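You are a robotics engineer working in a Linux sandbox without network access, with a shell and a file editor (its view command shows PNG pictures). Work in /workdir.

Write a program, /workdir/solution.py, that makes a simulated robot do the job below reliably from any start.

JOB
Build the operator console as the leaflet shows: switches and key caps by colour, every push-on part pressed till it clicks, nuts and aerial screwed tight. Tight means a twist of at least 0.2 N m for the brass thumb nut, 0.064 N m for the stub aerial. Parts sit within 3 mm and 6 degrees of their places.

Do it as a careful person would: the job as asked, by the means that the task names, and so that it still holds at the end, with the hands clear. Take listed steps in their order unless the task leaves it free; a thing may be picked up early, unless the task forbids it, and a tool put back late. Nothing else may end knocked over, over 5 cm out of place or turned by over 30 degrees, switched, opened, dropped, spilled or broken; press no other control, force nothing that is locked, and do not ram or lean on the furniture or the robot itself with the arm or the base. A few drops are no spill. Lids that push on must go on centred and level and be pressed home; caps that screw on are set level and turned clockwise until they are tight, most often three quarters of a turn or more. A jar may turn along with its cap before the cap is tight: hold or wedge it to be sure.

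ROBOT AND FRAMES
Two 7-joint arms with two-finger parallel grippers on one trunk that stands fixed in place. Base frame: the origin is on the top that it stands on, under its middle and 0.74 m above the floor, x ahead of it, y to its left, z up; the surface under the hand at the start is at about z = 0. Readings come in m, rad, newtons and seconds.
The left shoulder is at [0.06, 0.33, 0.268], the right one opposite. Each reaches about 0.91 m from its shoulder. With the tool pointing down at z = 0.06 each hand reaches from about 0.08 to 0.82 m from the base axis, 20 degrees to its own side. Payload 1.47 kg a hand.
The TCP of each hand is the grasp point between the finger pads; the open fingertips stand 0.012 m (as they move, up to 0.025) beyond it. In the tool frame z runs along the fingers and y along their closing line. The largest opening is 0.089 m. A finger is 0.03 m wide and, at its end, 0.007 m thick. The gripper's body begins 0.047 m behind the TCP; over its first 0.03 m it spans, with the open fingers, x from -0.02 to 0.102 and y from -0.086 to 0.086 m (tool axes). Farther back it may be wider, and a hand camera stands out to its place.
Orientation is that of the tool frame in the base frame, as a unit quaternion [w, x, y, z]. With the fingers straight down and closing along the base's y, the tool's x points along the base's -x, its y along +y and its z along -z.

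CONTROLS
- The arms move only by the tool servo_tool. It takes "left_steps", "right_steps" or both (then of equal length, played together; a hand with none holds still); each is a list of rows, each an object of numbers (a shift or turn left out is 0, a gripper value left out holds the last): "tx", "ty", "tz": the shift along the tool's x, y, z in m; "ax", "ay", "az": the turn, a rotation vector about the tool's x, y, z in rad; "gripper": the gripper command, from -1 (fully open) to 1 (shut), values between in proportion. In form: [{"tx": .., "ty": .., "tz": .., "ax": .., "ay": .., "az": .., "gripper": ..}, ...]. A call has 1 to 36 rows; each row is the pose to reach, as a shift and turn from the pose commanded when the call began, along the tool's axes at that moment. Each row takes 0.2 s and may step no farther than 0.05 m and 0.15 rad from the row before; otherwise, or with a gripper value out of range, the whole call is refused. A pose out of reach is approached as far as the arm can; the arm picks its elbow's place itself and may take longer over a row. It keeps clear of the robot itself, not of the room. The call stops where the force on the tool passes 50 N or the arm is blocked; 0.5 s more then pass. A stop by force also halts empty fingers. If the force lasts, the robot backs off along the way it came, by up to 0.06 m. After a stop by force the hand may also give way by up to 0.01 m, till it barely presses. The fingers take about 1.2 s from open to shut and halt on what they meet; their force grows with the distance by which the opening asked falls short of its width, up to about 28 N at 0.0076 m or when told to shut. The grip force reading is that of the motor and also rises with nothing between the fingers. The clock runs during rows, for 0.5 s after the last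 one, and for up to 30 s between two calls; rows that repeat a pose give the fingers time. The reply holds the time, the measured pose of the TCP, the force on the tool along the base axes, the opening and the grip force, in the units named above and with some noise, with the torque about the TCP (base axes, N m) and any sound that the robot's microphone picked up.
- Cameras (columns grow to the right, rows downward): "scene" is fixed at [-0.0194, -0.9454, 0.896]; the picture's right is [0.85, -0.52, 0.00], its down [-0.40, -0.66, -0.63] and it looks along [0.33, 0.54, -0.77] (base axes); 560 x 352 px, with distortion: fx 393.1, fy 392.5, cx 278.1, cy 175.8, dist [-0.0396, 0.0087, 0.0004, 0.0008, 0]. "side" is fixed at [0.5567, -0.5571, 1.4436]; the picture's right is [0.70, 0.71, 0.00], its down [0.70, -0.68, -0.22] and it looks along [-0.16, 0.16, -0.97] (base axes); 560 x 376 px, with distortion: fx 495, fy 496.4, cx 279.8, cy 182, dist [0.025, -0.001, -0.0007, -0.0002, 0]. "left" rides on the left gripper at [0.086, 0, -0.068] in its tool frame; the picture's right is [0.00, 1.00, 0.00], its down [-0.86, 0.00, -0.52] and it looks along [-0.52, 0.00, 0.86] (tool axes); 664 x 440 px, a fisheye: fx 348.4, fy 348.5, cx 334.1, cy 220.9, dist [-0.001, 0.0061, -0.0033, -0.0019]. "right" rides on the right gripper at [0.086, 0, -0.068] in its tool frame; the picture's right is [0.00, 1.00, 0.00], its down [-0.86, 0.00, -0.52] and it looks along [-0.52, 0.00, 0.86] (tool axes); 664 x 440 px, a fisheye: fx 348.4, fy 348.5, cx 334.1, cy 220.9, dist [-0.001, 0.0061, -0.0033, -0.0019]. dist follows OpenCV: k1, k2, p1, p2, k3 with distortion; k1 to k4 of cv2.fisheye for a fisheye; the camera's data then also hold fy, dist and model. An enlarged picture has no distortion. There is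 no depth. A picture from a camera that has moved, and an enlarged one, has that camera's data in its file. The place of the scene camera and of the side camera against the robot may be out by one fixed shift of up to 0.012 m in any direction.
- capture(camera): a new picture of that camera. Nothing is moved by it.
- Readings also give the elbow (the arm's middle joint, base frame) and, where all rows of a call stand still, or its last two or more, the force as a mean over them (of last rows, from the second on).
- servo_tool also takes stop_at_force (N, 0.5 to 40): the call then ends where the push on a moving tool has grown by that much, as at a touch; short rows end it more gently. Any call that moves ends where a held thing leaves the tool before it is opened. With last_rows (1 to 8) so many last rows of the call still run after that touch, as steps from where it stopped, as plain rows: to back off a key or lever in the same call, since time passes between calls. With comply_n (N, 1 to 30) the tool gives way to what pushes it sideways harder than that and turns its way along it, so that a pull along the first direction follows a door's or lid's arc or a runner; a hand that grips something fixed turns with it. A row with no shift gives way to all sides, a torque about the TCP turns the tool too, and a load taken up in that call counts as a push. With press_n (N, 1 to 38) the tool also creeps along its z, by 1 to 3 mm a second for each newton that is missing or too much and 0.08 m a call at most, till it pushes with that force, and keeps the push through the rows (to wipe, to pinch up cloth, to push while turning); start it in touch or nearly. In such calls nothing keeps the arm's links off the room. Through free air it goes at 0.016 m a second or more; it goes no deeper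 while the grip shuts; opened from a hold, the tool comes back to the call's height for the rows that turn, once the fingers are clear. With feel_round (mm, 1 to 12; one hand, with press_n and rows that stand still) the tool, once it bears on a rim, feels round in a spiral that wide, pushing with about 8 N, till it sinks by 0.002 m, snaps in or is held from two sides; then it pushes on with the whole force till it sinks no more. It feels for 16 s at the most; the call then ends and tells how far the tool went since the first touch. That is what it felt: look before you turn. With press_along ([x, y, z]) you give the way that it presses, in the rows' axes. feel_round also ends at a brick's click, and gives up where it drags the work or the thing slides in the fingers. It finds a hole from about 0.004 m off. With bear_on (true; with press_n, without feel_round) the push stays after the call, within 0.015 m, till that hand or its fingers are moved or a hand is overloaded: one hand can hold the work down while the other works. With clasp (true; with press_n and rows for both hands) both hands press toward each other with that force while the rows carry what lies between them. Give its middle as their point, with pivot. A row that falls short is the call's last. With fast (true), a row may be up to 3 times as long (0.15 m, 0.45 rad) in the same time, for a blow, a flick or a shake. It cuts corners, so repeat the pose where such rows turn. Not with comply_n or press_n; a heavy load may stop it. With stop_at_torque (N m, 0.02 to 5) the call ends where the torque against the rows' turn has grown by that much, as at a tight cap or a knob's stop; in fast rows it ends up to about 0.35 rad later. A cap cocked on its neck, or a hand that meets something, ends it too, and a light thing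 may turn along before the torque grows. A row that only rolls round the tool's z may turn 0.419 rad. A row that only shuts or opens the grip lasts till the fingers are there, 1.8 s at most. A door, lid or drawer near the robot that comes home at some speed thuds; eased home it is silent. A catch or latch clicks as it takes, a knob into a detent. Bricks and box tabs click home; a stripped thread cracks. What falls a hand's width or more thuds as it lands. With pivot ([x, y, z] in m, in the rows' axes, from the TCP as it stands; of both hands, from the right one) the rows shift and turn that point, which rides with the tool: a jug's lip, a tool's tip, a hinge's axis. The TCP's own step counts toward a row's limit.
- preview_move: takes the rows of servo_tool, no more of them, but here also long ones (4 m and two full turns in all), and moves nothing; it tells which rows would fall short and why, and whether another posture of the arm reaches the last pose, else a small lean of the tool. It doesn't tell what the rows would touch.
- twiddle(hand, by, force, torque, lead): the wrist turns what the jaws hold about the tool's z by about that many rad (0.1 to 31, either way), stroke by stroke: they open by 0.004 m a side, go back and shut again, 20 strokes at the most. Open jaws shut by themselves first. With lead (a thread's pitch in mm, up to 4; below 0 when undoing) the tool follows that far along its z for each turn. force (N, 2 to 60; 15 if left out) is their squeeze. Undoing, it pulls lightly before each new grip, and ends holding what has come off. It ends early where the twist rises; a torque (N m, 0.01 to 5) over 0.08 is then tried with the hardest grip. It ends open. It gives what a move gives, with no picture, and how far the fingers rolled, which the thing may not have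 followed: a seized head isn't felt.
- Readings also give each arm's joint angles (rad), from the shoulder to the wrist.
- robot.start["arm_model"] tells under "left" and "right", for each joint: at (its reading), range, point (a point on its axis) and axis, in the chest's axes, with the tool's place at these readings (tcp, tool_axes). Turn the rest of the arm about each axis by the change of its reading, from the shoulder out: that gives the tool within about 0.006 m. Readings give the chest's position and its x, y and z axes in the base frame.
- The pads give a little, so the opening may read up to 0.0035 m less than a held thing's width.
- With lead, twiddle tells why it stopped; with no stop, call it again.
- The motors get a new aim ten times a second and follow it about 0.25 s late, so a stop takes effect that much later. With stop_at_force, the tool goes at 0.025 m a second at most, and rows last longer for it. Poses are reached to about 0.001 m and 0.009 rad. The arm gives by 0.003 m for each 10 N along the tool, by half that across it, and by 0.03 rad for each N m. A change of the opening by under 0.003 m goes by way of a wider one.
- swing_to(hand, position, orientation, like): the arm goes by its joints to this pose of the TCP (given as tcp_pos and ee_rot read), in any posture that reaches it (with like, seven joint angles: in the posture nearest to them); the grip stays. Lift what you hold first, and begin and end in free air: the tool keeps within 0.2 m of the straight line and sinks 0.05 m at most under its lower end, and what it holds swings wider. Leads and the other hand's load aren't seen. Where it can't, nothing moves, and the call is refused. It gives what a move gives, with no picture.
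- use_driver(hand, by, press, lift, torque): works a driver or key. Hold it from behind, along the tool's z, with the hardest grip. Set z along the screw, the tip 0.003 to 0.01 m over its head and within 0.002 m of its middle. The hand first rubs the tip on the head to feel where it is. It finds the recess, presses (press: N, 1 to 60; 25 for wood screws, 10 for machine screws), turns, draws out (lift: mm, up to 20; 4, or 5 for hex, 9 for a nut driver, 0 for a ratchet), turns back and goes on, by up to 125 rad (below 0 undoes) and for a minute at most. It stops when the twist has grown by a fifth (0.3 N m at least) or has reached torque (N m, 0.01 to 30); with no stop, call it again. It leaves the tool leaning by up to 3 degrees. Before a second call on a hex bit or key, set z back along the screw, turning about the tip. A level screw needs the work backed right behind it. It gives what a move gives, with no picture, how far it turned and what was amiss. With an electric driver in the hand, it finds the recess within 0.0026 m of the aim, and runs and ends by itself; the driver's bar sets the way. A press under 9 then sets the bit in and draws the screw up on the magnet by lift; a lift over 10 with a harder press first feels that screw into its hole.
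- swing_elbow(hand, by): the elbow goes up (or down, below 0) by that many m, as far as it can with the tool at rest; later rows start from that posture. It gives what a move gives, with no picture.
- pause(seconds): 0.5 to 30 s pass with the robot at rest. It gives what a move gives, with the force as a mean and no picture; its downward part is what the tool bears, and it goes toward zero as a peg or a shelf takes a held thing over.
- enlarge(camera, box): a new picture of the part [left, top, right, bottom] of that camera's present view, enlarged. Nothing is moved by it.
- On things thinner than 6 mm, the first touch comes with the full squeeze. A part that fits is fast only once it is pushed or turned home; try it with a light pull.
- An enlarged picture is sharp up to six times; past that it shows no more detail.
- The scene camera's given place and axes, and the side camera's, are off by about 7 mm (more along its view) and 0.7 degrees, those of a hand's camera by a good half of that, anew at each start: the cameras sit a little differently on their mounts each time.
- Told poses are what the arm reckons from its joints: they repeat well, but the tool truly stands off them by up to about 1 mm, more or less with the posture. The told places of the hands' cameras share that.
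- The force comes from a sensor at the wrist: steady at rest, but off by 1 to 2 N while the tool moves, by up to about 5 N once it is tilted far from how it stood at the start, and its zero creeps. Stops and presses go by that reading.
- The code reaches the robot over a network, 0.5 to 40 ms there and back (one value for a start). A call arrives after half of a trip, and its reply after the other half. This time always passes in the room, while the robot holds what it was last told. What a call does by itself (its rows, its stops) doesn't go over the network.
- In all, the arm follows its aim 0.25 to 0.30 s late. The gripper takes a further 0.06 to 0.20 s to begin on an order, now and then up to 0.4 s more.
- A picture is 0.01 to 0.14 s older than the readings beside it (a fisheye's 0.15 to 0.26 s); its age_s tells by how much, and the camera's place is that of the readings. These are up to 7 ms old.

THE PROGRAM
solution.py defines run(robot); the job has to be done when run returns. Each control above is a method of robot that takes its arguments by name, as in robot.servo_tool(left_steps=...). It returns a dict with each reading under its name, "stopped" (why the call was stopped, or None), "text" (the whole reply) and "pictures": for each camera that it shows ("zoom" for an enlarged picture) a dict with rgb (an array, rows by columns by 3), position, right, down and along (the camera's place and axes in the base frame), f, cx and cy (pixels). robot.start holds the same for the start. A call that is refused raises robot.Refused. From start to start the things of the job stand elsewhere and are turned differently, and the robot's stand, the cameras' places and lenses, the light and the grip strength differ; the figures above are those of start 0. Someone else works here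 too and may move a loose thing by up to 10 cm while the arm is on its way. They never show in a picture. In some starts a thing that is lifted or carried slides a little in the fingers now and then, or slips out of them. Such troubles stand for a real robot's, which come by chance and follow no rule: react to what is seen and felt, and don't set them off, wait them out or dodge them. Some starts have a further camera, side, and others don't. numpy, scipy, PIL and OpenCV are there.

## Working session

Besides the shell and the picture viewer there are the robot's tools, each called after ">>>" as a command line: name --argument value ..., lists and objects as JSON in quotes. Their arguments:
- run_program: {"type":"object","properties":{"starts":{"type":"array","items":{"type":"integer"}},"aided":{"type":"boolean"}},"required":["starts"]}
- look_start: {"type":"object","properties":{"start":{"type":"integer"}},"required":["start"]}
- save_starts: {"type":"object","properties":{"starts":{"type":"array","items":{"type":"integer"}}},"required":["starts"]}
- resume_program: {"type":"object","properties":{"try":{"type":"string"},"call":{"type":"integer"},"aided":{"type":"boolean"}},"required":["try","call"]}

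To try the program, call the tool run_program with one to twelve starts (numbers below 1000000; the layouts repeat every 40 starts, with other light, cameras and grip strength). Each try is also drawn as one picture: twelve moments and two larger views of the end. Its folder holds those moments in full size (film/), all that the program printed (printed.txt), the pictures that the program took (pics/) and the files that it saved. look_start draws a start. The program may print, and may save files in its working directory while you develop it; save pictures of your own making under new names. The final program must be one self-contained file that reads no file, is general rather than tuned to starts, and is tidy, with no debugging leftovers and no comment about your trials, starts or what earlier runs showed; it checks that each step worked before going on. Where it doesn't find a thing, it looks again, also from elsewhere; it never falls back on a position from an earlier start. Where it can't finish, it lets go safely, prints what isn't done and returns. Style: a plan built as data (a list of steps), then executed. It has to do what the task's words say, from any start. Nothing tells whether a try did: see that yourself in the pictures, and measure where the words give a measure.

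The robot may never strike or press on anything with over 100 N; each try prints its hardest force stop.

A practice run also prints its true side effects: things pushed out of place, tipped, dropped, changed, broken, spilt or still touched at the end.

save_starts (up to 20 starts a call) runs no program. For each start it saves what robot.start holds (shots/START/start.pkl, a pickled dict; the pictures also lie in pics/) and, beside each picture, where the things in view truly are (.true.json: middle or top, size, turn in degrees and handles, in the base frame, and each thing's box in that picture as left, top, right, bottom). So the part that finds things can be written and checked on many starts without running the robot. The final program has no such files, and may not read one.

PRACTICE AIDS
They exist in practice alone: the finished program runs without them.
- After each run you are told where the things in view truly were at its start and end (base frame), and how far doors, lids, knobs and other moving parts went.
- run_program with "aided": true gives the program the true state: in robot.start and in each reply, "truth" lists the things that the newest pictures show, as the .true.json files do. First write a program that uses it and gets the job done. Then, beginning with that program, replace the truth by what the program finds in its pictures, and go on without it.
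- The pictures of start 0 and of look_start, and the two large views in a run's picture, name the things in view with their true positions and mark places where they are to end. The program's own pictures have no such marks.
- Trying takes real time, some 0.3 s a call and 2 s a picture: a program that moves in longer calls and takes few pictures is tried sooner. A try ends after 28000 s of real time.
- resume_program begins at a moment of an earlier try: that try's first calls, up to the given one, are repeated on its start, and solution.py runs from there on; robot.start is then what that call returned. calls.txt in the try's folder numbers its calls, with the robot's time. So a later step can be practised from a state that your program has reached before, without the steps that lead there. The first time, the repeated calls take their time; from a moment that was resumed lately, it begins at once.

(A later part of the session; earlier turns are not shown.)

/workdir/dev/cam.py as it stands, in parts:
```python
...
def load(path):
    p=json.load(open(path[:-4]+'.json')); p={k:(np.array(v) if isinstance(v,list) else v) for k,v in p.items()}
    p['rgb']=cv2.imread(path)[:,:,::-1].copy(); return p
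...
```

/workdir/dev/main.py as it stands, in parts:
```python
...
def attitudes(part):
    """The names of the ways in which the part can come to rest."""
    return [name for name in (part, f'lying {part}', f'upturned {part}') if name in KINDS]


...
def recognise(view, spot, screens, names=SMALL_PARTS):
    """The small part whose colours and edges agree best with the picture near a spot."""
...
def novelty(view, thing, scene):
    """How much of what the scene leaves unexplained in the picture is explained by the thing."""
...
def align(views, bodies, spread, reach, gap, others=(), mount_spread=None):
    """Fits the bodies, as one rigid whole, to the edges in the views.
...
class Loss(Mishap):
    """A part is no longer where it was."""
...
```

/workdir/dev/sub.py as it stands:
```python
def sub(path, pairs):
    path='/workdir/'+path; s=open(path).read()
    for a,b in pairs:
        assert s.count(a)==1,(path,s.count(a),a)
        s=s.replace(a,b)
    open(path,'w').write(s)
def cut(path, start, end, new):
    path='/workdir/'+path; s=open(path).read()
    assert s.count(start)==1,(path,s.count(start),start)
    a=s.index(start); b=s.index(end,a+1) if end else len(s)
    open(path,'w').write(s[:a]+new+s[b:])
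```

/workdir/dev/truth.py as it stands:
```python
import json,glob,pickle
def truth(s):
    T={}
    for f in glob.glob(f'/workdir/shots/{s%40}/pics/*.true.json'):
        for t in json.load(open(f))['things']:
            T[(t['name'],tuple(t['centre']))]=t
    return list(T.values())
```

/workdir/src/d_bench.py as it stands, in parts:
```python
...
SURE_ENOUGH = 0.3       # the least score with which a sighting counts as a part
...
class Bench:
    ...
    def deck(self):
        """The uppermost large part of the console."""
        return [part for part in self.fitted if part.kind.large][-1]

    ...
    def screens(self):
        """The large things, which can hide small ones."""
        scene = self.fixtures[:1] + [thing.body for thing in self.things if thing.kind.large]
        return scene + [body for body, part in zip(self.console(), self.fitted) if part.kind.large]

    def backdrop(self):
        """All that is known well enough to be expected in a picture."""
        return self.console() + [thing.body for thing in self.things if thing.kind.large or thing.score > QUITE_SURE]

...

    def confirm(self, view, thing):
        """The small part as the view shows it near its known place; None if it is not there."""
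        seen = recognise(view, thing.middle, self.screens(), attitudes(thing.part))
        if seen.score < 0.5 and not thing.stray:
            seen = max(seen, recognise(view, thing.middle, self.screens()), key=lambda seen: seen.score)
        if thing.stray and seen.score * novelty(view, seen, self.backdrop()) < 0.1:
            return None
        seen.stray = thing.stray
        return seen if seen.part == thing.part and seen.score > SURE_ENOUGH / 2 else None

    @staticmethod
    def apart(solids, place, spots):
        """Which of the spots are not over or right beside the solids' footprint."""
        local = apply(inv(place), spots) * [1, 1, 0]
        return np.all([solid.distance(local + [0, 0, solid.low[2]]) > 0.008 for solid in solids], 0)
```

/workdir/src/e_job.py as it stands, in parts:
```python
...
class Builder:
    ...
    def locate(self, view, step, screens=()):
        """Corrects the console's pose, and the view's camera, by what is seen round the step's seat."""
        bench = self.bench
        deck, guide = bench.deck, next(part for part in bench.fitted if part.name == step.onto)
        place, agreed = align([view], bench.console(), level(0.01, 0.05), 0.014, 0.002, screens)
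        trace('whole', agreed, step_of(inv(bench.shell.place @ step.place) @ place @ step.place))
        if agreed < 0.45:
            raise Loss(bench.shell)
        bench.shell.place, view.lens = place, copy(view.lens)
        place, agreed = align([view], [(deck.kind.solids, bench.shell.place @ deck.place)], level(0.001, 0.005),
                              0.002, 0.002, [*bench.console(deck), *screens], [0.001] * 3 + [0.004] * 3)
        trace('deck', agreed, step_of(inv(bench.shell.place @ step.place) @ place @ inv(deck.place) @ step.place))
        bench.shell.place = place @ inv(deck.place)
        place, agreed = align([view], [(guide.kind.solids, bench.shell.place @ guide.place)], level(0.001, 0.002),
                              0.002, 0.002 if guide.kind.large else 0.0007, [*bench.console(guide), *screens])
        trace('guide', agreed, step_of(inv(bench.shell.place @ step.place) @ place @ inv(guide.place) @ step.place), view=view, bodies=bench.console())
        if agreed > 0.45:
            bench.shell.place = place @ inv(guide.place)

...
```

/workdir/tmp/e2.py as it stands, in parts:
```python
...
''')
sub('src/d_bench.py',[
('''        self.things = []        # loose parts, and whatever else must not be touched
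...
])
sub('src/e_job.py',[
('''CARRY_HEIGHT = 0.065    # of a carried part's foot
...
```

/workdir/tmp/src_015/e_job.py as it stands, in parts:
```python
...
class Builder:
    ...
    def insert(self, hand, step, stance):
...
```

```bash
cd /workdir/dev; cat load.py; OMP_NUM_THREADS=1 timeout 550 python3 t_loc4.py 022_start32 022_start33 022_start37 022_start58 022_start56; cat > t_loc5.py <<'E'
import pickle,glob,numpy as np
out=sum((pickle.load(open(f,'rb')) for f in glob.glob('../tmp/loc4_*')),[])
import collections
G=collections.defaultdict(list)
for r,i,p,agw,row in out: G[p.split()[-1]].append([np.linalg.norm(x[0])*1000 for x in row]+[agw])
for p,v in G.items():
    v=np.array(v); print(p,len(v),'med',np.median(v[:,:4],0).round(2),'max',v[:,:4].max(0).round(2),'agw min',v[:,4].min().round(2))
for r,i,p,agw,row in out:
    if max(np.linalg.norm(x[0]) for x in row)>.0007: print(r,i,p,round(agw,2),[((x[0]*1000).round(1).tolist(),round(x[1],2),round(x[2]*1000,1)) for x in row])
E
python3 t_loc5.py | sed 's/np.float64//g' | cut -c1-230
```

```text
import sys,pickle,glob,types,os
sys.path.insert(0,'/workdir/dev')
import numpy as np, faulthandler; faulthandler.enable()
np.set_printoptions(precision=4,suppress=True,linewidth=160)
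src=''.join(open(f).read() for f in sorted(glob.glob('/workdir/src/[a-y]_*.py')))
open('/workdir/dev/main.py','w').write(src)
from main import *
import main
from truth import truth
def oldviews(run):
    L=pickle.load(open(f'/workdir/runs/{run}/log.pkl','rb')); lens={'left':Lens(),'right':Lens()}; V=[]
    for p in L:
        T=np.eye(4); T[:3,:3]=Rotation.from_matrix(np.c_[p['right'],p['down'],p['along']]@Lens.NOMINAL[:3,:3].T).as_matrix(); T[:3,3]=p['tcp']
        v=View(p,T,p['w'],lens[p['hand']]); v.rgb=p['rgb']; v.tag=p['tag']; V.append(v)
    for l in lens.values():
        vs=[v for v in V if v.lens is l][:2]
        if vs: l.grey=np.percentile(np.vstack([v.image[:500:4,::4].reshape(-1,3) for v in vs]),45,0)
    return V
TN={'battery pack':'battery','circuit board':'board','face plate':'plate','rumble motor':'motor','brass thumb nut':'nut','joystick module':'joystick','joystick grip':'grip','encoder module':'encoder','speed knob':'knob'}
def tr(s): return [(TN.get(t['name'],t['name'].replace(' key','')),np.array(t['centre']),np.radians(t['yaw'])) for t in truth(s)]
RUNS=[os.path.basename(r) for r in sorted(glob.glob('/workdir/runs/01[01]_start*'))]
motor 18 med [0.01 0.01 0.01 0.07] max [0.09 0.01 0.01 0.27] agw min 0.71
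battery 9 med [0.   0.   0.08 0.05] max [0.04 0.03 0.12 0.18] agw min 0.74
encoder 9 med [0.05 0.01 0.24 0.12] max [0.12 0.04 0.71 0.43] agw min 0.65
joystick 9 med [0.02 0.   0.16 0.1 ] max [0.35 0.01 0.35 0.25] agw min 0.59
switch 33 med [0.02 0.01 0.06 0.1 ] max [0.73 0.64 0.47 0.71] agw min 0.66
nut 16 med [0.24 0.24 0.24 0.29] max [1.41 1.42 1.44 1.37] agw min 0.5
cap 28 med [0.78 0.78 0.73 0.74] max [1.39 1.4  1.47 1.43] agw min 0.53
knob 7 med [0.02 0.02 0.38 0.33] max [1.68 1.81 2.39 3.04] agw min 0.53
grip 7 med [0.7  0.7  0.63 0.66] max [1.21 1.22 1.15 1.16] agw min 0.67
aerial 7 med [0.81 0.66 1.02 0.95] max [4.68 1.31 3.86 4.73] agw min 0.51
022_start32 48 red switch 0.89 [([-0.0, -0.0], (0.97), (0.1)), ([0.0, 0.0], (0.97), (0.1)), ([-0.0, -0.0], (0.97), (0.2)), ([0.1, -0.7], (0.97), (0.0))]
022_start33 80 red cap 0.78 [([-0.9, 0.1], (0.94), (1.0)), ([-0.9, 0.1], (0.94), (1.1)), ([-0.9, 0.1], (0.94), (1.0)), ([-0.9, 0.0], (0.94), (0.8))]
022_start33 84 blue cap 0.76 [([-1.1, 0.7], (0.9), (0.8)), ([-1.0, 0.5], (0.9), (0.6)), ([-0.9, 0.5], (0.86), (0.5)), ([-0.9, 0.5], (0.86), (0.7))]
022_start33 89 yellow cap 0.66 [([-0.9, 0.6], (0.85), (0.9)), ([-0.9, 0.6], (0.85), (0.8)), ([-0.8, 0.6], (0.85), (0.7)), ([-0.9, 0.6], (0.85), (0.8))]
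022_start33 93 green cap 0.58 [([-0.9, 0.3], (0.74), (1.0)), ([-0.9, 0.3], (0.74), (0.7)), ([-0.8, 0.0], (0.76), (0.9)), ([-0.8, 0.1], (0.76), (0.7))]
022_start33 97 knob 0.53 [([0.0, -0.0], (0.3), (0.5)), ([-0.0, 0.0], (0.42), (1.0)), ([-0.3, 0.2], (0.3), (0.1)), ([-3.0, -0.6], (0.46), (1.6))]
022_start33 101 grip 0.93 [([0.8, 0.1], (0.72), (0.6)), ([0.8, 0.1], (0.73), (0.5)), ([0.7, 0.1], (0.76), (0.8)), ([0.7, 0.1], (0.76), (0.8))]
022_start33 105 aerial 0.62 [([-1.2, -0.3], (0.74), (0.9)), ([-1.2, -0.2], (0.75), (0.8)), ([-1.3, -0.1], (0.66), (1.0)), ([-1.6, -0.1], (0.7), (0.8))]
022_start37 127 grip 0.8 [([1.2, -0.1], (0.81), (1.2)), ([1.2, -0.1], (0.83), (1.2)), ([1.1, -0.0], (0.82), (1.2)), ([1.1, -0.1], (0.82), (1.3))]
022_start58 65 green switch 0.82 [([0.7, 0.1], (0.87), (0.1)), ([0.5, 0.2], (0.87), (0.3)), ([0.1, 0.0], (0.86), (0.3)), ([0.4, 0.2], (0.86), (0.1))]
022_start58 78 nut 0.61 [([0.7, -0.0], (0.52), (0.2)), ([0.6, -0.0], (0.5), (0.1)), ([0.7, -0.0], (0.53), (0.1)), ([0.7, 0.1], (0.52), (0.2))]
022_start58 82 red cap 0.75 [([1.1, -0.0], (0.75), (1.0)), ([1.1, -0.0], (0.75), (1.0)), ([1.1, -0.0], (0.75), (1.0)), ([1.1, 0.1], (0.75), (1.1))]
022_start58 86 blue cap 0.56 [([0.6, 0.4], (0.78), (0.8)), ([0.6, 0.4], (0.78), (0.9)), ([0.6, 0.4], (0.78), (1.0)), ([0.6, 0.4], (0.78), (0.8))]
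022_start58 90 yellow cap 0.53 [([0.7, 0.6], (0.74), (0.9)), ([0.7, 0.6], (0.74), (0.9)), ([0.7, 0.6], (0.74), (1.0)), ([0.7, 0.6], (0.72), (0.9))]
022_start58 98 knob 0.74 [([0.0, 0.0], (0.4), (0.2)), ([-1.7, 0.6], (0.48), (2.1)), ([-0.0, 0.6], (0.19), (0.2)), ([0.1, 0.2], (0.42), (0.0))]
022_start58 106 aerial 0.61 [([0.3, 4.7], (0.6), (0.3)), ([0.0, 0.0], (0.29), (3.9)), ([-0.2, 3.9], (0.63), (1.2)), ([0.3, 4.7], (0.65), (0.3))]
022_start56 99 nut 0.65 [([0.9, 1.1], (0.51), (1.3)), ([0.9, 1.1], (0.49), (1.2)), ([0.9, 1.1], (0.49), (1.3)), ([0.6, 1.2], (0.54), (1.1))]
022_start39 41 encoder 0.65 [([-0.0, 0.1], (0.85), (0.5)), ([0.0, 0.0], (0.84), (0.6)), ([0.5, 0.5], (0.77), (0.7)), ([0.1, 0.1], (0.79), (0.2))]
022_start39 81 red cap 0.63 [([0.1, -1.3], (0.71), (1.4)), ([0.1, -1.3], (0.71), (1.4)), ([0.1, -1.3], (0.71), (1.4)), ([0.1, -1.3], (0.71), (1.2))]
022_start39 85 blue cap 0.77 [([-0.0, -1.4], (0.85), (1.5)), ([-0.0, -1.4], (0.85), (1.5)), ([-0.1, -1.3], (0.84), (1.4)), ([0.0, -1.4], (0.84), (1.3))]
022_start39 89 yellow cap 0.69 [([-0.2, -1.4], (0.86), (1.5)), ([-0.2, -1.4], (0.86), (1.7)), ([-0.2, -1.4], (0.86), (1.6)), ([-0.2, -1.4], (0.86), (1.3))]
022_start39 93 green cap 0.57 [([-0.3, -1.4], (0.82), (1.5)), ([-0.3, -1.4], (0.82), (1.6)), ([-0.3, -1.4], (0.82), (1.5)), ([-0.3, -1.4], (0.8), (1.3))]
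022_start39 101 grip 0.67 [([-0.4, -0.6], (0.54), (0.6)), ([-0.4, -0.6], (0.54), (0.5)), ([-0.4, -0.5], (0.55), (0.3)), ([-0.4, -0.5], (0.55), (0.1))]
022_start39 105 aerial 0.66 [([-0.0, -0.8], (0.62), (0.1)), ([0.1, -0.9], (0.66), (0.2)), ([-0.3, -1.0], (0.57), (0.3)), ([0.0, -1.0], (0.61), (0.1))]
022_start48 67 green switch 0.79 [([0.6, -0.4], (0.89), (0.1)), ([0.4, -0.3], (0.89), (0.3)), ([0.1, 0.1], (0.87), (0.4)), ([0.0, 0.3], (0.86), (0.2))]
022_start48 103 knob 0.73 [([-1.6, 0.6], (0.5), (2.2)), ([-1.6, 0.6], (0.5), (2.4)), ([-1.0, 2.2], (0.51), (1.8)), ([-0.9, 2.0], (0.52), (2.1))]
022_start48 111 aerial 0.62 [([0.6, 0.5], (0.67), (0.2)), ([0.4, 0.5], (0.67), (0.1)), ([0.5, 0.6], (0.7), (0.1)), ([0.5, 0.6], (0.71), (0.1))]
022_start66 77 nut 0.5 [([-0.4, -1.0], (0.64), (0.9)), ([-0.4, -1.0], (0.64), (0.9)), ([-0.0, -1.0], (0.59), (0.8)), ([-0.9, -0.8], (0.56), (0.8))]
022_start66 85 red cap 0.75 [([-0.8, -0.2], (0.84), (0.9)), ([-0.8, -0.2], (0.84), (1.0)), ([-0.8, -0.2], (0.85), (1.0)), ([-0.8, -0.2], (0.84), (0.8))]
022_start66 89 blue cap 0.61 [([-0.9, -0.2], (0.82), (0.8)), ([-0.9, -0.2], (0.82), (0.8)), ([-0.9, -0.2], (0.82), (0.8)), ([-0.9, -0.1], (0.8), (0.7))]
022_start66 93 yellow cap 0.69 [([-0.9, -0.3], (0.88), (0.9)), ([-0.9, -0.2], (0.88), (0.9)), ([-0.9, -0.3], (0.88), (0.8)), ([-0.8, -0.3], (0.88), (0.7))]
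022_start66 97 green cap 0.56 [([-1.0, -0.8], (0.9), (1.3)), ([-1.0, -0.8], (0.9), (1.3)), ([-1.0, -1.1], (0.9), (0.9)), ([-1.0, -0.9], (0.87), (1.2))]
022_start66 107 grip 0.69 [([-1.0, -0.5], (0.63), (1.3)), ([-1.1, -0.5], (0.63), (1.4)), ([-1.0, -0.5], (0.61), (1.4)), ([-1.0, -0.5], (0.61), (1.1))]
022_start66 111 aerial 0.51 [([-0.7, -1.1], (0.72), (1.2)), ([-0.7, -1.1], (0.71), (1.2)), ([-0.8, -1.1], (0.68), (0.9)), ([-1.0, -1.2], (0.69), (0.7))]
```

```bash
cd /workdir; python3 - <<'E'
import sys; sys.path.insert(0,'dev')
from sub import *
sub('src/e_job.py',[("""        if agreed < 0.45:
            raise Loss(bench.shell)
""","""        if agreed < 0.4:
            raise Loss(bench.shell)
"""),
("""        bench.shell.place = place @ inv(deck.place)
        place, agreed = align([view], [(guide""","""        if agreed > 0.35:
            bench.shell.place = place @ inv(deck.place)
        place, agreed = align([view], [(guide""")])
cut('src/d_bench.py',"    def confirm(self, view, thing):","    @staticmethod",'''    def confirm(self, view, thing):
        """The small part as the view shows it near its known place; None if it is not there."""
        def evidence(seen):
            return seen.score * novelty(view, seen, self.backdrop())

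        if thing.stray:
            seen = max((recognise(view, thing.middle, self.screens(), [name]) for name in attitudes(thing.part)),
                       key=evidence)
            seen.stray = True
            return seen if evidence(seen) > 0.1 else None
        seen = recognise(view, thing.middle, self.screens(), attitudes(thing.part))
        if seen.score < 0.5:
            seen = max(seen, recognise(view, thing.middle, self.screens()), key=lambda seen: seen.score)
        return seen if seen.part == thing.part and seen.score > SURE_ENOUGH / 2 else None

''')
E
grep -n "staticmethod" -B3 -A3 src/d_bench.py; dev/build.sh; cd dev; OMP_NUM_THREADS=1 timeout 400 python3 mock.py 018_start27 2>&1 | tail -8; cat t_conf.py
```

```text
187-            seen = max(seen, recognise(view, thing.middle, self.screens()), key=lambda seen: seen.score)
188-        return seen if seen.part == thing.part and seen.score > SURE_ENOUGH / 2 else None
189-
190:    @staticmethod
191-    def apart(solids, place, spots):
192-        """Which of the spots are not over or right beside the solids' footprint."""
193-        local = apply(inv(place), spots) * [1, 1, 0]
built 1888
MOCK: released blue cap [ 0.2912 -0.098   0.0377] 1.0 seated
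MOCK: released yellow cap [ 0.2913 -0.068   0.0377] 1.0 seated
MOCK: released green cap [ 0.2914 -0.0378  0.0377] 1.0 seated
MOCK: released knob [ 0.333  -0.1321  0.0373] 1.0 seated
MOCK: released grip [0.3135 0.008  0.039 ] 1.0 seated
MOCK: released aerial [ 0.48  -0.214  0.   ] 1.0 
The console is built.
sim time 1148.4000000000235 done 20
from t_comb import *
import t_comb
main.trace=lambda *a,**k: None
rng=np.random.default_rng(0)
for r in sys.argv[1:]:
    d,L=rundata(r); extra=[]
    for i,part,xy in CASES[r]:
        v=getview(d,L,i+1); b=world(v); b.things+=extra
        scene=[v.fingers,*b.console(),*(t.body for t in b.things if t.kind.large or t.score>.45)]
        s=recognise(v,b.floor_at(np.array(xy)),b.screens(),attitudes(part))
        out=[]
        for p in ('aerial','grip','joystick','motor','encoder','green switch'):
            best=(0,0,'')
            for _ in range(4):
                q=apply(b.shell.place,[rng.uniform(-.14,.14),rng.choice([-.08,.08,0,-.04]),0])
                if norm(q[:2]-xy)<.04 or any(norm(q[:2]-t.middle[:2])<.04 for t in extra) or not v.sees(q[None],border=60)[0]: continue
                f=recognise(v,b.floor_at(q),b.screens(),attitudes(p))
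                if f.score>best[0]: best=(f.score,novelty(v,f,scene),f.name)
            if best[0]>.1: out.append(f'{best[2]} {best[0]:.2f}/{best[1]:.2f}')
        print(r,i+1,main._d(s),f'nov {novelty(v,s,scene):.2f}','| false:',*out,flush=True); extra.append(s)
```

>>> run_program --starts '[82,96,98,112,115,116,107,110,100,108,101,114]'

```text
start 82: the program ran to its end; ended at 1812 s after 889 calls; force stops 0; side effects: none; picture: runs/024_start82/film.png
truly, at the start (base frame, m): battery pack middle [0.466, 0.43, 0.01], turned 96.0 degrees; circuit board middle [0.199, -0.384, 0.009], turned -65.0 degrees; face plate middle [0.257, 0.337, 0.009], turned -90.0 degrees; rumble motor middle [0.492, 0.26, 0.011], turned -89.0 degrees; brass thumb nut middle [0.483, 0.198, 0.008], turned -73.0 degrees; rumble motor middle [0.531, 0.348, 0.011], turned -148.0 degrees; brass thumb nut middle [0.491, 0.131, 0.008], turned -48.0 degrees; joystick module middle [0.486, -0.018, 0.018], turned -35.0 degrees; joystick grip middle [0.408, -0.45, 0.019], turned 42.0 degrees; encoder module middle [0.29, -0.238, 0.017], turned -175.0 degrees; speed knob middle [0.517, -0.143, 0.008], turned -130.0 degrees; green key switch middle [0.389, -0.327, 0.016], turned -68.0 degrees; green key cap middle [0.496, -0.312, 0.007], turned 15.0 degrees; yellow key switch middle [0.331, -0.18, 0.016], turned -149.0 degrees; yellow key cap middle [0.449, -0.346, 0.007], turned 61.0 degrees; blue key switch middle [0.325, -0.349, 0.016], turned -144.0 degrees
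truly, at the end (base frame, m): battery pack middle [0.382, -0.015, 0.018], turned 90.0 degrees; circuit board middle [0.309, -0.015, 0.019], turned -91.0 degrees; face plate middle [0.334, -0.015, 0.04], turned -91.0 degrees; rumble motor middle [0.381, -0.083, 0.019], turned -67.0 degrees; brass thumb nut middle [0.364, -0.127, 0.042], turned -131.0 degrees; rumble motor middle [0.382, 0.053, 0.019], turned -148.0 degrees; brass thumb nut middle [0.365, 0.097, 0.042], turned -28.0 degrees; joystick module middle [0.314, 0.057, 0.031], turned -91.0 degrees; joystick grip middle [0.314, 0.057, 0.057], turned 124.0 degrees; encoder module middle [0.332, -0.084, 0.03], turned -180.0 degrees; speed knob middle [0.332, -0.084, 0.045], turned -146.0 degrees; green key switch middle [0.291, 0.011, 0.029], turned -1.0 degrees; green key cap middle [0.291, 0.011, 0.044], turned 126.0 degrees; yellow key switch middle [0.291, -0.019, 0.029], turned 0.0 degrees; yellow key cap middle [0.291, -0.019, 0.044], turned 151.0 degrees; blue key switch middle [0.29, -0.049, 0.029], turned -90.0 degrees
board: the board has slid in the fingers
joystick: the fingers did not close on the joystick
joystick: the joystick is no longer where it was
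The console is built.

start 96: the program ran to its end; ended at 1710 s after 876 calls; force stops 0; side effects: none; picture: runs/024_start96/film.png
truly, at the start (base frame, m): battery pack middle [0.618, 0.419, 0.01], turned -158.0 degrees; circuit board middle [0.135, -0.146, 0.009], turned -83.0 degrees; face plate middle [0.231, 0.475, 0.009], turned -173.0 degrees; rumble motor middle [0.361, 0.316, 0.011], turned 119.0 degrees; brass thumb nut middle [0.419, 0.42, 0.008], turned 102.0 degrees; rumble motor middle [0.49, 0.185, 0.011], turned -50.0 degrees; brass thumb nut middle [0.564, 0.337, 0.008], turned 57.0 degrees; joystick module middle [0.265, 0.285, 0.018], turned -77.0 degrees; joystick grip middle [0.485, -0.114, 0.019], turned -158.0 degrees; encoder module middle [0.24, -0.322, 0.017], turned -142.0 degrees; speed knob middle [0.479, 0.109, 0.008], turned -50.0 degrees; green key switch middle [0.329, -0.084, 0.016], turned -118.0 degrees; green key cap middle [0.509, -0.066, 0.007], turned -61.0 degrees; yellow key switch middle [0.312, -0.12, 0.016], turned -126.0 degrees; yellow key cap middle [0.295, -0.262, 0.007], turned 25.0 degrees; blue key switch middle [0.326, -0.208, 0.016], turned -2.0 degrees
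truly, at the end (base frame, m): battery pack middle [0.383, 0.086, 0.018], turned -90.0 degrees; circuit board middle [0.31, 0.085, 0.019], turned -90.0 degrees; face plate middle [0.336, 0.085, 0.04], turned -90.0 degrees; rumble motor middle [0.382, 0.018, 0.019], turned 142.0 degrees; brass thumb nut middle [0.366, 0.198, 0.042], turned 26.0 degrees; rumble motor middle [0.383, 0.154, 0.019], turned -28.0 degrees; brass thumb nut middle [0.365, -0.026, 0.042], turned -19.0 degrees; joystick module middle [0.314, 0.157, 0.031], turned -90.0 degrees; joystick grip middle [0.314, 0.157, 0.057], turned -142.0 degrees; encoder module middle [0.334, 0.017, 0.03], turned -179.0 degrees; speed knob middle [0.334, 0.017, 0.045], turned -80.0 degrees; green key switch middle [0.292, 0.111, 0.029], turned -90.0 degrees; green key cap middle [0.292, 0.111, 0.044], turned 165.0 degrees; yellow key switch middle [0.292, 0.081, 0.029], turned -89.0 degrees; yellow key cap middle [0.292, 0.081, 0.044], turned 2.0 degrees; blue key switch middle [0.292, 0.051, 0.029], turned 90.0 degrees
plate: the plate has slid in the fingers
The console is built.

start 98: the program ran to its end; ended at 1426 s after 830 calls; force stops 0; side effects: none; picture: runs/024_start98/film.png
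truly, at the start (base frame, m): battery pack middle [0.353, 0.375, 0.01], turned 131.0 degrees; circuit board middle [0.169, -0.182, 0.009], turned 105.0 degrees; face plate middle [0.113, 0.511, 0.009], turned -175.0 degrees; rumble motor middle [0.47, 0.311, 0.011], turned -101.0 degrees; brass thumb nut middle [0.509, 0.436, 0.008], turned 167.0 degrees; rumble motor middle [0.431, 0.162, 0.011], turned 88.0 degrees; brass thumb nut middle [0.441, 0.226, 0.008], turned -52.0 degrees; joystick module middle [0.427, 0.332, 0.018], turned 86.0 degrees; joystick grip middle [0.56, -0.164, 0.019], turned 134.0 degrees; encoder module middle [0.158, -0.02, 0.017], turned -21.0 degrees; speed knob middle [0.498, -0.137, 0.008], turned 127.0 degrees; green key switch middle [0.28, -0.133, 0.016], turned -128.0 degrees; green key cap middle [0.468, -0.075, 0.007], turned 135.0 degrees; yellow key switch middle [0.301, -0.064, 0.016], turned 48.0 degrees; yellow key cap middle [0.422, -0.218, 0.007], turned -29.0 degrees; blue key switch middle [0.34, -0.188, 0.016], turned 43.0 degrees
truly, at the end (base frame, m): battery pack middle [0.332, 0.135, 0.018], turned 90.0 degrees; circuit board middle [0.259, 0.135, 0.019], turned -90.0 degrees; face plate middle [0.285, 0.135, 0.04], turned -90.0 degrees; rumble motor middle [0.332, 0.067, 0.019], turned -57.0 degrees; brass thumb nut middle [0.315, 0.247, 0.042], turned 94.0 degrees; rumble motor middle [0.332, 0.203, 0.019], turned 133.0 degrees; brass thumb nut middle [0.315, 0.023, 0.042], turned -149.0 degrees; joystick module middle [0.263, 0.207, 0.031], turned 90.0 degrees; joystick grip middle [0.263, 0.207, 0.057], turned 148.0 degrees; encoder module middle [0.283, 0.067, 0.03], turned 0.0 degrees; speed knob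 middle [0.283, 0.067, 0.045], turned 141.0 degrees; green key switch middle [0.241, 0.161, 0.029], turned -180.0 degrees; green key cap middle [0.241, 0.161, 0.044], turned 68.0 degrees; yellow key switch middle [0.241, 0.131, 0.029], turned 0.0 degrees; yellow key cap middle [0.241, 0.131, 0.044], turned -54.0 degrees; blue key switch middle [0.241, 0.101, 0.029], turned 0.0 degrees
nut: the nut is no longer where it was
The console is built.

start 112: the program ran to its end; ended at 973 s after 784 calls; force stops 0; side effects: none; picture: runs/024_start112/film.png
truly, at the start (base frame, m): battery pack middle [0.425, 0.047, 0.01], turned -1.0 degrees; circuit board middle [0.062, -0.527, 0.009], turned 74.0 degrees; face plate middle [0.253, 0.05, 0.009], turned -100.0 degrees; rumble motor middle [0.42, -0.128, 0.011], turned 167.0 degrees; brass thumb nut middle [0.39, 0.115, 0.008], turned -29.0 degrees; rumble motor middle [0.443, -0.376, 0.011], turned -12.0 degrees; brass thumb nut middle [0.412, -0.027, 0.008], turned -111.0 degrees; joystick module middle [0.441, -0.194, 0.018], turned 132.0 degrees; joystick grip middle [0.447, -0.433, 0.019], turned 137.0 degrees; encoder module middle [0.583, -0.55, 0.017], turned 23.0 degrees; speed knob middle [0.492, -0.673, 0.008], turned -156.0 degrees; green key switch middle [0.251, -0.502, 0.016], turned -58.0 degrees; green key cap middle [0.29, -0.558, 0.007], turned -141.0 degrees; yellow key switch middle [0.166, -0.396, 0.016], turned -21.0 degrees; yellow key cap middle [0.204, -0.609, 0.007], turned -62.0 degrees; blue key switch middle [0.419, -0.543, 0.016], turned -15.0 degrees
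truly, at the end (base frame, m): battery pack middle [0.333, -0.264, 0.018], turned -90.0 degrees; circuit board middle [0.259, -0.264, 0.019], turned -90.0 degrees; face plate middle [0.253, 0.05, 0.009], turned -100.0 degrees; rumble motor middle [0.332, -0.333, 0.019], turned 11.0 degrees; brass thumb nut middle [0.39, 0.115, 0.008], turned -29.0 degrees; rumble motor middle [0.332, -0.197, 0.019], turned 11.0 degrees; brass thumb nut middle [0.412, -0.027, 0.008], turned -111.0 degrees; joystick module middle [0.263, -0.192, 0.031], turned 180.0 degrees; joystick grip middle [0.447, -0.433, 0.019], turned 137.0 degrees; encoder module middle [0.283, -0.332, 0.03], turned 90.0 degrees; speed knob middle [0.492, -0.673, 0.008], turned -156.0 degrees; green key switch middle [0.251, -0.502, 0.016], turned -58.0 degrees; green key cap middle [0.29, -0.558, 0.007], turned -141.0 degrees; yellow key switch middle [0.166, -0.396, 0.016], turned -21.0 degrees; yellow key cap middle [0.204, -0.609, 0.007], turned -62.0 degrees; blue key switch middle [0.301, -0.442, 0.016], turned 0.0 degrees
motor: the motor is no longer where it was
motor: the motor is no longer where it was
battery: the battery has slid in the fingers
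blue switch: the right hand was stopped on its way
blue switch: the blue switch is no longer where it was
blue switch: the seat of the blue switch cannot be reached
blue switch: the seat of the blue switch cannot be reached
blue switch: the seat of the blue switch cannot be reached
blue switch: the seat of the blue switch cannot be reached
blue switch: the seat of the blue switch cannot be reached
blue switch: the seat of the blue switch cannot be reached
blue switch: the seat of the blue switch cannot be reached
blue switch: the seat of the blue switch cannot be reached
blue switch: the right hand was stopped on its way
blue switch: the right hand was stopped on its way
Stopped: the blue switch could not be fitted. Not fitted: blue switch, yellow switch, green switch, plate, nut, nut, red cap, blue cap, yellow cap, green cap, knob, grip, aerial.

start 115: the program ran to its end; ended at 1534 s after 899 calls; force stops 0; side effects: none; picture: runs/024_start115/film.png
truly, at the start (base frame, m): battery pack middle [0.649, -0.144, 0.01], turned 179.0 degrees; circuit board middle [0.095, -0.526, 0.009], turned 132.0 degrees; face plate middle [0.258, -0.106, 0.009], turned -112.0 degrees; rumble motor middle [0.59, -0.153, 0.011], turned 31.0 degrees; brass thumb nut middle [0.424, -0.085, 0.008], turned -57.0 degrees; rumble motor middle [0.479, -0.415, 0.011], turned 144.0 degrees; brass thumb nut middle [0.444, -0.227, 0.008], turned -151.0 degrees; joystick module middle [0.505, -0.271, 0.018], turned 83.0 degrees; joystick grip middle [0.595, -0.732, 0.019], turned 125.0 degrees; encoder module middle [0.324, -0.575, 0.017], turned 97.0 degrees; speed knob middle [0.486, -0.507, 0.008], turned -87.0 degrees; green key switch middle [0.366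, -0.693, 0.016], turned 72.0 degrees; green key cap middle [0.478, -0.657, 0.007], turned -75.0 degrees; yellow key switch middle [0.279, -0.638, 0.016], turned -11.0 degrees; yellow key cap middle [0.315, -0.745, 0.007], turned -145.0 degrees; blue key switch middle [0.41, -0.813, 0.016], turned -87.0 degrees
truly, at the end (base frame, m): battery pack middle [0.383, -0.415, 0.018], turned 90.0 degrees; circuit board middle [0.309, -0.415, 0.019], turned -90.0 degrees; face plate middle [0.336, -0.415, 0.04], turned -90.0 degrees; rumble motor middle [0.382, -0.484, 0.019], turned -127.0 degrees; brass thumb nut middle [0.365, -0.304, 0.042], turned -124.0 degrees; rumble motor middle [0.382, -0.348, 0.019], turned 167.0 degrees; brass thumb nut middle [0.365, -0.528, 0.042], turned 137.0 degrees; joystick module middle [0.313, -0.343, 0.031], turned 0.0 degrees; joystick grip middle [0.313, -0.343, 0.057], turned 144.0 degrees; encoder module middle [0.333, -0.483, 0.03], turned -180.0 degrees; speed knob middle [0.333, -0.483, 0.045], turned -72.0 degrees; green key switch middle [0.291, -0.389, 0.029], turned 0.0 degrees; green key cap middle [0.291, -0.389, 0.044], turned -75.0 degrees; yellow key switch middle [0.291, -0.419, 0.029], turned 0.0 degrees; yellow key cap middle [0.291, -0.419, 0.044], turned -145.0 degrees; blue key switch middle [0.291, -0.449, 0.029], turned -90.0 degrees
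battery: the battery is no longer where it was
green switch: the green switch has slid in the fingers
blue cap: the blue cap has slid in the fingers
blue cap: the blue cap is no longer where it was
grip: the grip is no longer where it was
The console is built.

start 116: the program ran to its end; ended at 1454 s after 819 calls; force stops 0; side effects: none; picture: runs/024_start116/film.png
truly, at the start (base frame, m): battery pack middle [0.516, 0.116, 0.01], turned -5.0 degrees; circuit board middle [0.211, -0.447, 0.009], turned 56.0 degrees; face plate middle [0.218, 0.169, 0.009], turned -79.0 degrees; rumble motor middle [0.459, 0.213, 0.011], turned 156.0 degrees; brass thumb nut middle [0.446, 0.148, 0.008], turned -162.0 degrees; rumble motor middle [0.498, 0.062, 0.011], turned -92.0 degrees; brass thumb nut middle [0.5, -0.075, 0.008], turned -78.0 degrees; joystick module middle [0.202, -0.104, 0.018], turned 99.0 degrees; joystick grip middle [0.383, -0.628, 0.019], turned -109.0 degrees; encoder module middle [0.485, -0.335, 0.017], turned -37.0 degrees; speed knob middle [0.573, -0.58, 0.008], turned -23.0 degrees; green key switch middle [0.459, -0.42, 0.016], turned -35.0 degrees; green key cap middle [0.418, -0.394, 0.007], turned -32.0 degrees; yellow key switch middle [0.361, -0.322, 0.016], turned -153.0 degrees; yellow key cap middle [0.384, -0.494, 0.007], turned -110.0 degrees; blue key switch middle [0.287, -0.593, 0.016], turned -60.0 degrees
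truly, at the end (base frame, m): battery pack middle [0.382, -0.165, 0.018], turned 90.0 degrees; circuit board middle [0.309, -0.165, 0.019], turned -90.0 degrees; face plate middle [0.334, -0.165, 0.04], turned -90.0 degrees; rumble motor middle [0.382, -0.098, 0.019], turned 178.0 degrees; brass thumb nut middle [0.364, -0.278, 0.042], turned 86.0 degrees; rumble motor middle [0.381, -0.234, 0.019], turned -25.0 degrees; brass thumb nut middle [0.365, -0.054, 0.042], turned -92.0 degrees; joystick module middle [0.313, -0.093, 0.031], turned -1.0 degrees; joystick grip middle [0.313, -0.093, 0.057], turned -12.0 degrees; encoder module middle [0.332, -0.233, 0.03], turned -91.0 degrees; speed knob middle [0.332, -0.233, 0.045], turned 52.0 degrees; green key switch middle [0.291, -0.139, 0.029], turned 89.0 degrees; green key cap middle [0.291, -0.139, 0.044], turned 103.0 degrees; yellow key switch middle [0.291, -0.169, 0.029], turned -1.0 degrees; yellow key cap middle [0.291, -0.169, 0.044], turned 2.0 degrees; blue key switch middle [0.29, -0.199, 0.029], turned -91.0 degrees
plate: the plate has slid in the fingers
The console is built.

start 107: the program ran to its end; ended at 1453 s after 859 calls; force stops 0; side effects: none; picture: runs/024_start107/film.png
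truly, at the start (base frame, m): battery pack middle [0.425, 0.304, 0.01], turned 176.0 degrees; circuit board middle [0.181, -0.332, 0.009], turned -88.0 degrees; face plate middle [0.238, 0.239, 0.009], turned -101.0 degrees; rumble motor middle [0.43, 0.1, 0.011], turned -151.0 degrees; brass thumb nut middle [0.56, 0.27, 0.008], turned 116.0 degrees; rumble motor middle [0.142, 0.026, 0.011], turned -60.0 degrees; brass thumb nut middle [0.446, 0.238, 0.008], turned -152.0 degrees; joystick module middle [0.501, 0.264, 0.018], turned -162.0 degrees; joystick grip middle [0.272, -0.441, 0.019], turned -113.0 degrees; encoder module middle [0.592, -0.275, 0.017], turned -140.0 degrees; speed knob middle [0.466, -0.51, 0.008], turned 25.0 degrees; green key switch middle [0.258, -0.24, 0.016], turned 126.0 degrees; green key cap middle [0.314, -0.299, 0.007], turned -62.0 degrees; yellow key switch middle [0.393, -0.242, 0.016], turned -121.0 degrees; yellow key cap middle [0.544, -0.363, 0.007], turned -102.0 degrees; blue key switch middle [0.395, -0.414, 0.016], turned -95.0 degrees
truly, at the end (base frame, m): battery pack middle [0.382, -0.065, 0.018], turned -90.0 degrees; circuit board middle [0.309, -0.064, 0.019], turned -90.0 degrees; face plate middle [0.335, -0.064, 0.04], turned -90.0 degrees; rumble motor middle [0.382, -0.133, 0.019], turned -83.0 degrees; brass thumb nut middle [0.365, -0.177, 0.042], turned 34.0 degrees; rumble motor middle [0.382, 0.003, 0.019], turned 8.0 degrees; brass thumb nut middle [0.365, 0.047, 0.042], turned 177.0 degrees; joystick module middle [0.313, 0.008, 0.031], turned 179.0 degrees; joystick grip middle [0.313, 0.008, 0.057], turned -30.0 degrees; encoder module middle [0.333, -0.132, 0.03], turned -90.0 degrees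; speed knob middle [0.333, -0.132, 0.045], turned 77.0 degrees; green key switch middle [0.291, -0.038, 0.029], turned -180.0 degrees; green key cap middle [0.291, -0.038, 0.044], turned 28.0 degrees; yellow key switch middle [0.291, -0.068, 0.029], turned -90.0 degrees; yellow key cap middle [0.291, -0.068, 0.044], turned 10.0 degrees; blue key switch middle [0.291, -0.098, 0.029], turned 0.0 degrees
battery: the battery has slid in the fingers
joystick: the joystick is no longer where it was
The console is built.

start 110: the program ran to its end; ended at 1592 s after 848 calls; force stops 0; side effects: none; picture: runs/024_start110/film.png
truly, at the start (base frame, m): battery pack middle [0.487, 0.088, 0.01], turned 110.0 degrees; circuit board middle [0.157, -0.515, 0.009], turned -175.0 degrees; face plate middle [0.23, 0.02, 0.009], turned 142.0 degrees; rumble motor middle [0.532, -0.086, 0.011], turned -46.0 degrees; brass thumb nut middle [0.57, 0.018, 0.008], turned 54.0 degrees; rumble motor middle [0.188, -0.289, 0.011], turned -98.0 degrees; brass thumb nut middle [0.612, -0.081, 0.008], turned 136.0 degrees; joystick module middle [0.485, -0.273, 0.018], turned 64.0 degrees; joystick grip middle [0.342, -0.799, 0.019], turned -62.0 degrees; encoder module middle [0.222, -0.758, 0.017], turned 144.0 degrees; speed knob middle [0.491, -0.7, 0.008], turned -131.0 degrees; green key switch middle [0.384, -0.595, 0.016], turned -127.0 degrees; green key cap middle [0.344, -0.546, 0.007], turned -95.0 degrees; yellow key switch middle [0.382, -0.5, 0.016], turned -10.0 degrees; yellow key cap middle [0.4, -0.657, 0.007], turned -163.0 degrees; blue key switch middle [0.282, -0.647, 0.016], turned -85.0 degrees
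truly, at the end (base frame, m): battery pack middle [0.383, -0.314, 0.018], turned 90.0 degrees; circuit board middle [0.309, -0.314, 0.019], turned -90.0 degrees; face plate middle [0.335, -0.315, 0.04], turned -90.0 degrees; rumble motor middle [0.382, -0.382, 0.019], turned -88.0 degrees; brass thumb nut middle [0.365, -0.427, 0.042], turned -39.0 degrees; rumble motor middle [0.382, -0.246, 0.019], turned -164.0 degrees; brass thumb nut middle [0.365, -0.203, 0.042], turned 122.0 degrees; joystick module middle [0.313, -0.242, 0.031], turned 0.0 degrees; joystick grip middle [0.313, -0.242, 0.057], turned 58.0 degrees; speed knob middle [0.333, -0.382, 0.045], turned -41.0 degrees; green key switch middle [0.291, -0.288, 0.029], turned -1.0 degrees; green key cap middle [0.291, -0.288, 0.044], turned 18.0 degrees; yellow key switch middle [0.291, -0.318, 0.029], turned 89.0 degrees; yellow key cap middle [0.291, -0.318, 0.044], turned -27.0 degrees; blue key switch middle [0.291, -0.348, 0.029], turned 90.0 degrees; blue key cap middle [0.291, -0.348, 0.044], turned 48.0 degrees
motor: the fingers did not close on the motor
motor: the motor is no longer where it was
encoder: the encoder has slid in the fingers
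The console is built.

start 100: the program ran to its end; ended at 1449 s after 844 calls; force stops 0; side effects: none; picture: runs/024_start100/film.png
truly, at the start (base frame, m): battery pack middle [0.477, 0.223, 0.01], turned -1.0 degrees; circuit board middle [0.202, -0.23, 0.009], turned -2.0 degrees; face plate middle [0.277, 0.308, 0.009], turned -115.0 degrees; rumble motor middle [0.605, 0.351, 0.011], turned -175.0 degrees; brass thumb nut middle [0.455, 0.402, 0.008], turned -59.0 degrees; rumble motor middle [0.152, -0.011, 0.011], turned -107.0 degrees; brass thumb nut middle [0.546, 0.206, 0.008], turned 41.0 degrees; joystick module middle [0.593, 0.284, 0.018], turned -57.0 degrees; joystick grip middle [0.536, -0.344, 0.019], turned 84.0 degrees; encoder module middle [0.134, -0.065, 0.017], turned -70.0 degrees; speed knob middle [0.21, -0.458, 0.008], turned 4.0 degrees; green key switch middle [0.382, -0.306, 0.016], turned 138.0 degrees; green key cap middle [0.332, -0.272, 0.007], turned -99.0 degrees; yellow key switch middle [0.353, -0.177, 0.016], turned -101.0 degrees; yellow key cap middle [0.467, -0.488, 0.007], turned -155.0 degrees; blue key switch middle [0.431, -0.432, 0.016], turned -1.0 degrees
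truly, at the end (base frame, m): battery pack middle [0.382, -0.015, 0.018], turned 91.0 degrees; circuit board middle [0.309, -0.015, 0.019], turned -90.0 degrees; face plate middle [0.336, -0.014, 0.04], turned -90.0 degrees; rumble motor middle [0.382, -0.082, 0.019], turned 65.0 degrees; brass thumb nut middle [0.365, -0.126, 0.042], turned -160.0 degrees; rumble motor middle [0.382, 0.054, 0.019], turned -18.0 degrees; brass thumb nut middle [0.365, 0.098, 0.042], turned 102.0 degrees; joystick module middle [0.313, 0.057, 0.031], turned 180.0 degrees; joystick grip middle [0.313, 0.057, 0.057], turned 144.0 degrees; encoder module middle [0.333, -0.083, 0.03], turned 178.0 degrees; speed knob middle [0.333, -0.083, 0.045], turned 56.0 degrees; green key switch middle [0.291, 0.011, 0.029], turned 90.0 degrees; green key cap middle [0.291, 0.011, 0.044], turned 14.0 degrees; yellow key switch middle [0.291, -0.019, 0.029], turned -90.0 degrees; yellow key cap middle [0.291, -0.019, 0.044], turned -43.0 degrees; blue key switch middle [0.291, -0.049, 0.029], turned 90.0 degrees
green switch: the green switch has slid in the fingers
The console is built.

start 108: the program ran to its end; ended at 1373 s after 811 calls; force stops 0; side effects: none; picture: runs/024_start108/film.png
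truly, at the start (base frame, m): battery pack middle [0.425, 0.202, 0.01], turned 168.0 degrees; circuit board middle [0.178, -0.551, 0.009], turned -72.0 degrees; face plate middle [0.231, 0.123, 0.009], turned -98.0 degrees; rumble motor middle [0.497, -0.207, 0.011], turned -69.0 degrees; brass thumb nut middle [0.61, 0.123, 0.008], turned 140.0 degrees; rumble motor middle [0.405, 0.071, 0.011], turned -13.0 degrees; brass thumb nut middle [0.479, 0.11, 0.008], turned -107.0 degrees; joystick module middle [0.469, 0.028, 0.018], turned 43.0 degrees; joystick grip middle [0.337, -0.585, 0.019], turned -114.0 degrees; encoder module middle [0.484, -0.663, 0.017], turned 57.0 degrees; speed knob middle [0.437, -0.677, 0.008], turned -25.0 degrees; green key switch middle [0.365, -0.376, 0.016], turned -109.0 degrees; green key cap middle [0.504, -0.35, 0.007], turned -80.0 degrees; yellow key switch middle [0.321, -0.427, 0.016], turned -101.0 degrees; yellow key cap middle [0.503, -0.471, 0.007], turned -12.0 degrees; blue key switch middle [0.448, -0.554, 0.016], turned -156.0 degrees
truly, at the end (base frame, m): battery pack middle [0.384, -0.215, 0.018], turned 90.0 degrees; circuit board middle [0.311, -0.214, 0.019], turned -90.0 degrees; face plate middle [0.338, -0.214, 0.04], turned -90.0 degrees; rumble motor middle [0.384, -0.147, 0.019], turned -114.0 degrees; brass thumb nut middle [0.367, -0.103, 0.042], turned 67.0 degrees; rumble motor middle [0.383, -0.283, 0.019], turned -59.0 degrees; brass thumb nut middle [0.366, -0.327, 0.042], turned -173.0 degrees; joystick module middle [0.315, -0.142, 0.031], turned 90.0 degrees; joystick grip middle [0.315, -0.142, 0.057], turned -40.0 degrees; encoder module middle [0.335, -0.283, 0.03], turned 180.0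 degrees; speed knob middle [0.335, -0.283, 0.045], turned 20.0 degrees; green key switch middle [0.293, -0.188, 0.029], turned 90.0 degrees; green key cap middle [0.293, -0.188, 0.044], turned 55.0 degrees; yellow key switch middle [0.293, -0.218, 0.029], turned 0.0 degrees; yellow key cap middle [0.293, -0.218, 0.044], turned 101.0 degrees; blue key switch middle [0.293, -0.248, 0.029], turned 0.0 degrees
The console is built.

start 101: the program ran to its end; ended at 1403 s after 800 calls; force stops 0; side effects: none; picture: runs/024_start101/film.png
truly, at the start (base frame, m): battery pack middle [0.393, -0.012, 0.01], turned -117.0 degrees; circuit board middle [0.2, -0.525, 0.009], turned -34.0 degrees; face plate middle [0.193, 0.123, 0.009], turned -172.0 degrees; rumble motor middle [0.471, -0.091, 0.011], turned 179.0 degrees; brass thumb nut middle [0.624, 0.117, 0.008], turned -161.0 degrees; rumble motor middle [0.517, -0.328, 0.011], turned -79.0 degrees; brass thumb nut middle [0.48, -0.028, 0.008], turned 14.0 degrees; joystick module middle [0.253, -0.011, 0.018], turned 9.0 degrees; joystick grip middle [0.449, -0.606, 0.019], turned -139.0 degrees; encoder module middle [0.506, -0.426, 0.017], turned -179.0 degrees; speed knob middle [0.343, -0.601, 0.008], turned -82.0 degrees; green key switch middle [0.416, -0.39, 0.016], turned -31.0 degrees; green key cap middle [0.504, -0.466, 0.007], turned -83.0 degrees; yellow key switch middle [0.323, -0.4, 0.016], turned -9.0 degrees; yellow key cap middle [0.484, -0.542, 0.007], turned 81.0 degrees; blue key switch middle [0.385, -0.691, 0.016], turned -61.0 degrees
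truly, at the end (base frame, m): battery pack middle [0.382, -0.214, 0.018], turned -90.0 degrees; circuit board middle [0.309, -0.215, 0.019], turned -90.0 degrees; face plate middle [0.334, -0.215, 0.04], turned -90.0 degrees; rumble motor middle [0.382, -0.147, 0.02], turned -136.0 degrees; brass thumb nut middle [0.365, -0.103, 0.042], turned 141.0 degrees; rumble motor middle [0.382, -0.283, 0.019], turned -124.0 degrees; brass thumb nut middle [0.365, -0.327, 0.042], turned -51.0 degrees; joystick module middle [0.313, -0.143, 0.031], turned -90.0 degrees; joystick grip middle [0.313, -0.143, 0.057], turned -64.0 degrees; encoder module middle [0.332, -0.283, 0.03], turned -91.0 degrees; speed knob middle [0.332, -0.283, 0.045], turned -15.0 degrees; green key switch middle [0.291, -0.189, 0.029], turned 90.0 degrees; green key cap middle [0.291, -0.189, 0.044], turned 29.0 degrees; yellow key switch middle [0.291, -0.219, 0.029], turned 90.0 degrees; yellow key cap middle [0.291, -0.219, 0.044], turned -144.0 degrees; blue key switch middle [0.291, -0.249, 0.029], turned -90.0 degrees
The console is built.

start 114: the program ran to its end; ended at 1429 s after 847 calls; force stops 0; side effects: none; picture: runs/024_start114/film.png
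truly, at the start (base frame, m): battery pack middle [0.419, -0.136, 0.01], turned -45.0 degrees; circuit board middle [0.282, -0.667, 0.009], turned -93.0 degrees; face plate middle [0.155, -0.159, 0.009], turned 176.0 degrees; rumble motor middle [0.493, -0.278, 0.011], turned -25.0 degrees; brass thumb nut middle [0.489, -0.149, 0.008], turned 166.0 degrees; rumble motor middle [0.492, -0.448, 0.011], turned -151.0 degrees; brass thumb nut middle [0.362, -0.202, 0.008], turned 150.0 degrees; joystick module middle [0.54, -0.011, 0.018], turned 155.0 degrees; joystick grip middle [0.542, -0.606, 0.019], turned 111.0 degrees; encoder module middle [0.68, -0.6, 0.017], turned 67.0 degrees; speed knob middle [0.392, -0.694, 0.008], turned 110.0 degrees; green key switch middle [0.358, -0.776, 0.016], turned -118.0 degrees; green key cap middle [0.486, -0.714, 0.007], turned 153.0 degrees; yellow key switch middle [0.391, -0.598, 0.016], turned -134.0 degrees; yellow key cap middle [0.573, -0.754, 0.007], turned 120.0 degrees; blue key switch middle [0.409, -0.886, 0.016], turned 29.0 degrees
truly, at the end (base frame, m): battery pack middle [0.382, -0.415, 0.018], turned -90.0 degrees; circuit board middle [0.309, -0.414, 0.019], turned -90.0 degrees; face plate middle [0.334, -0.414, 0.04], turned -89.0 degrees; rumble motor middle [0.382, -0.482, 0.019], turned 20.0 degrees; brass thumb nut middle [0.364, -0.303, 0.042], turned -8.0 degrees; rumble motor middle [0.381, -0.346, 0.019], turned -83.0 degrees; brass thumb nut middle [0.365, -0.527, 0.042], turned 35.0 degrees; joystick module middle [0.313, -0.342, 0.031], turned -180.0 degrees; joystick grip middle [0.313, -0.342, 0.057], turned 149.0 degrees; encoder module middle [0.333, -0.482, 0.03], turned 90.0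 degrees; speed knob middle [0.333, -0.482, 0.045], turned 126.0 degrees; green key switch middle [0.291, -0.388, 0.029], turned -180.0 degrees; green key cap middle [0.291, -0.388, 0.044], turned 154.0 degrees; yellow key switch middle [0.291, -0.418, 0.029], turned -179.0 degrees; yellow key cap middle [0.291, -0.418, 0.044], turned 30.0 degrees; blue key switch middle [0.291, -0.448, 0.029], turned 180.0 degrees
encoder: the encoder has slid in the fingers
grip: the grip is no longer where it was
The console is built.
```

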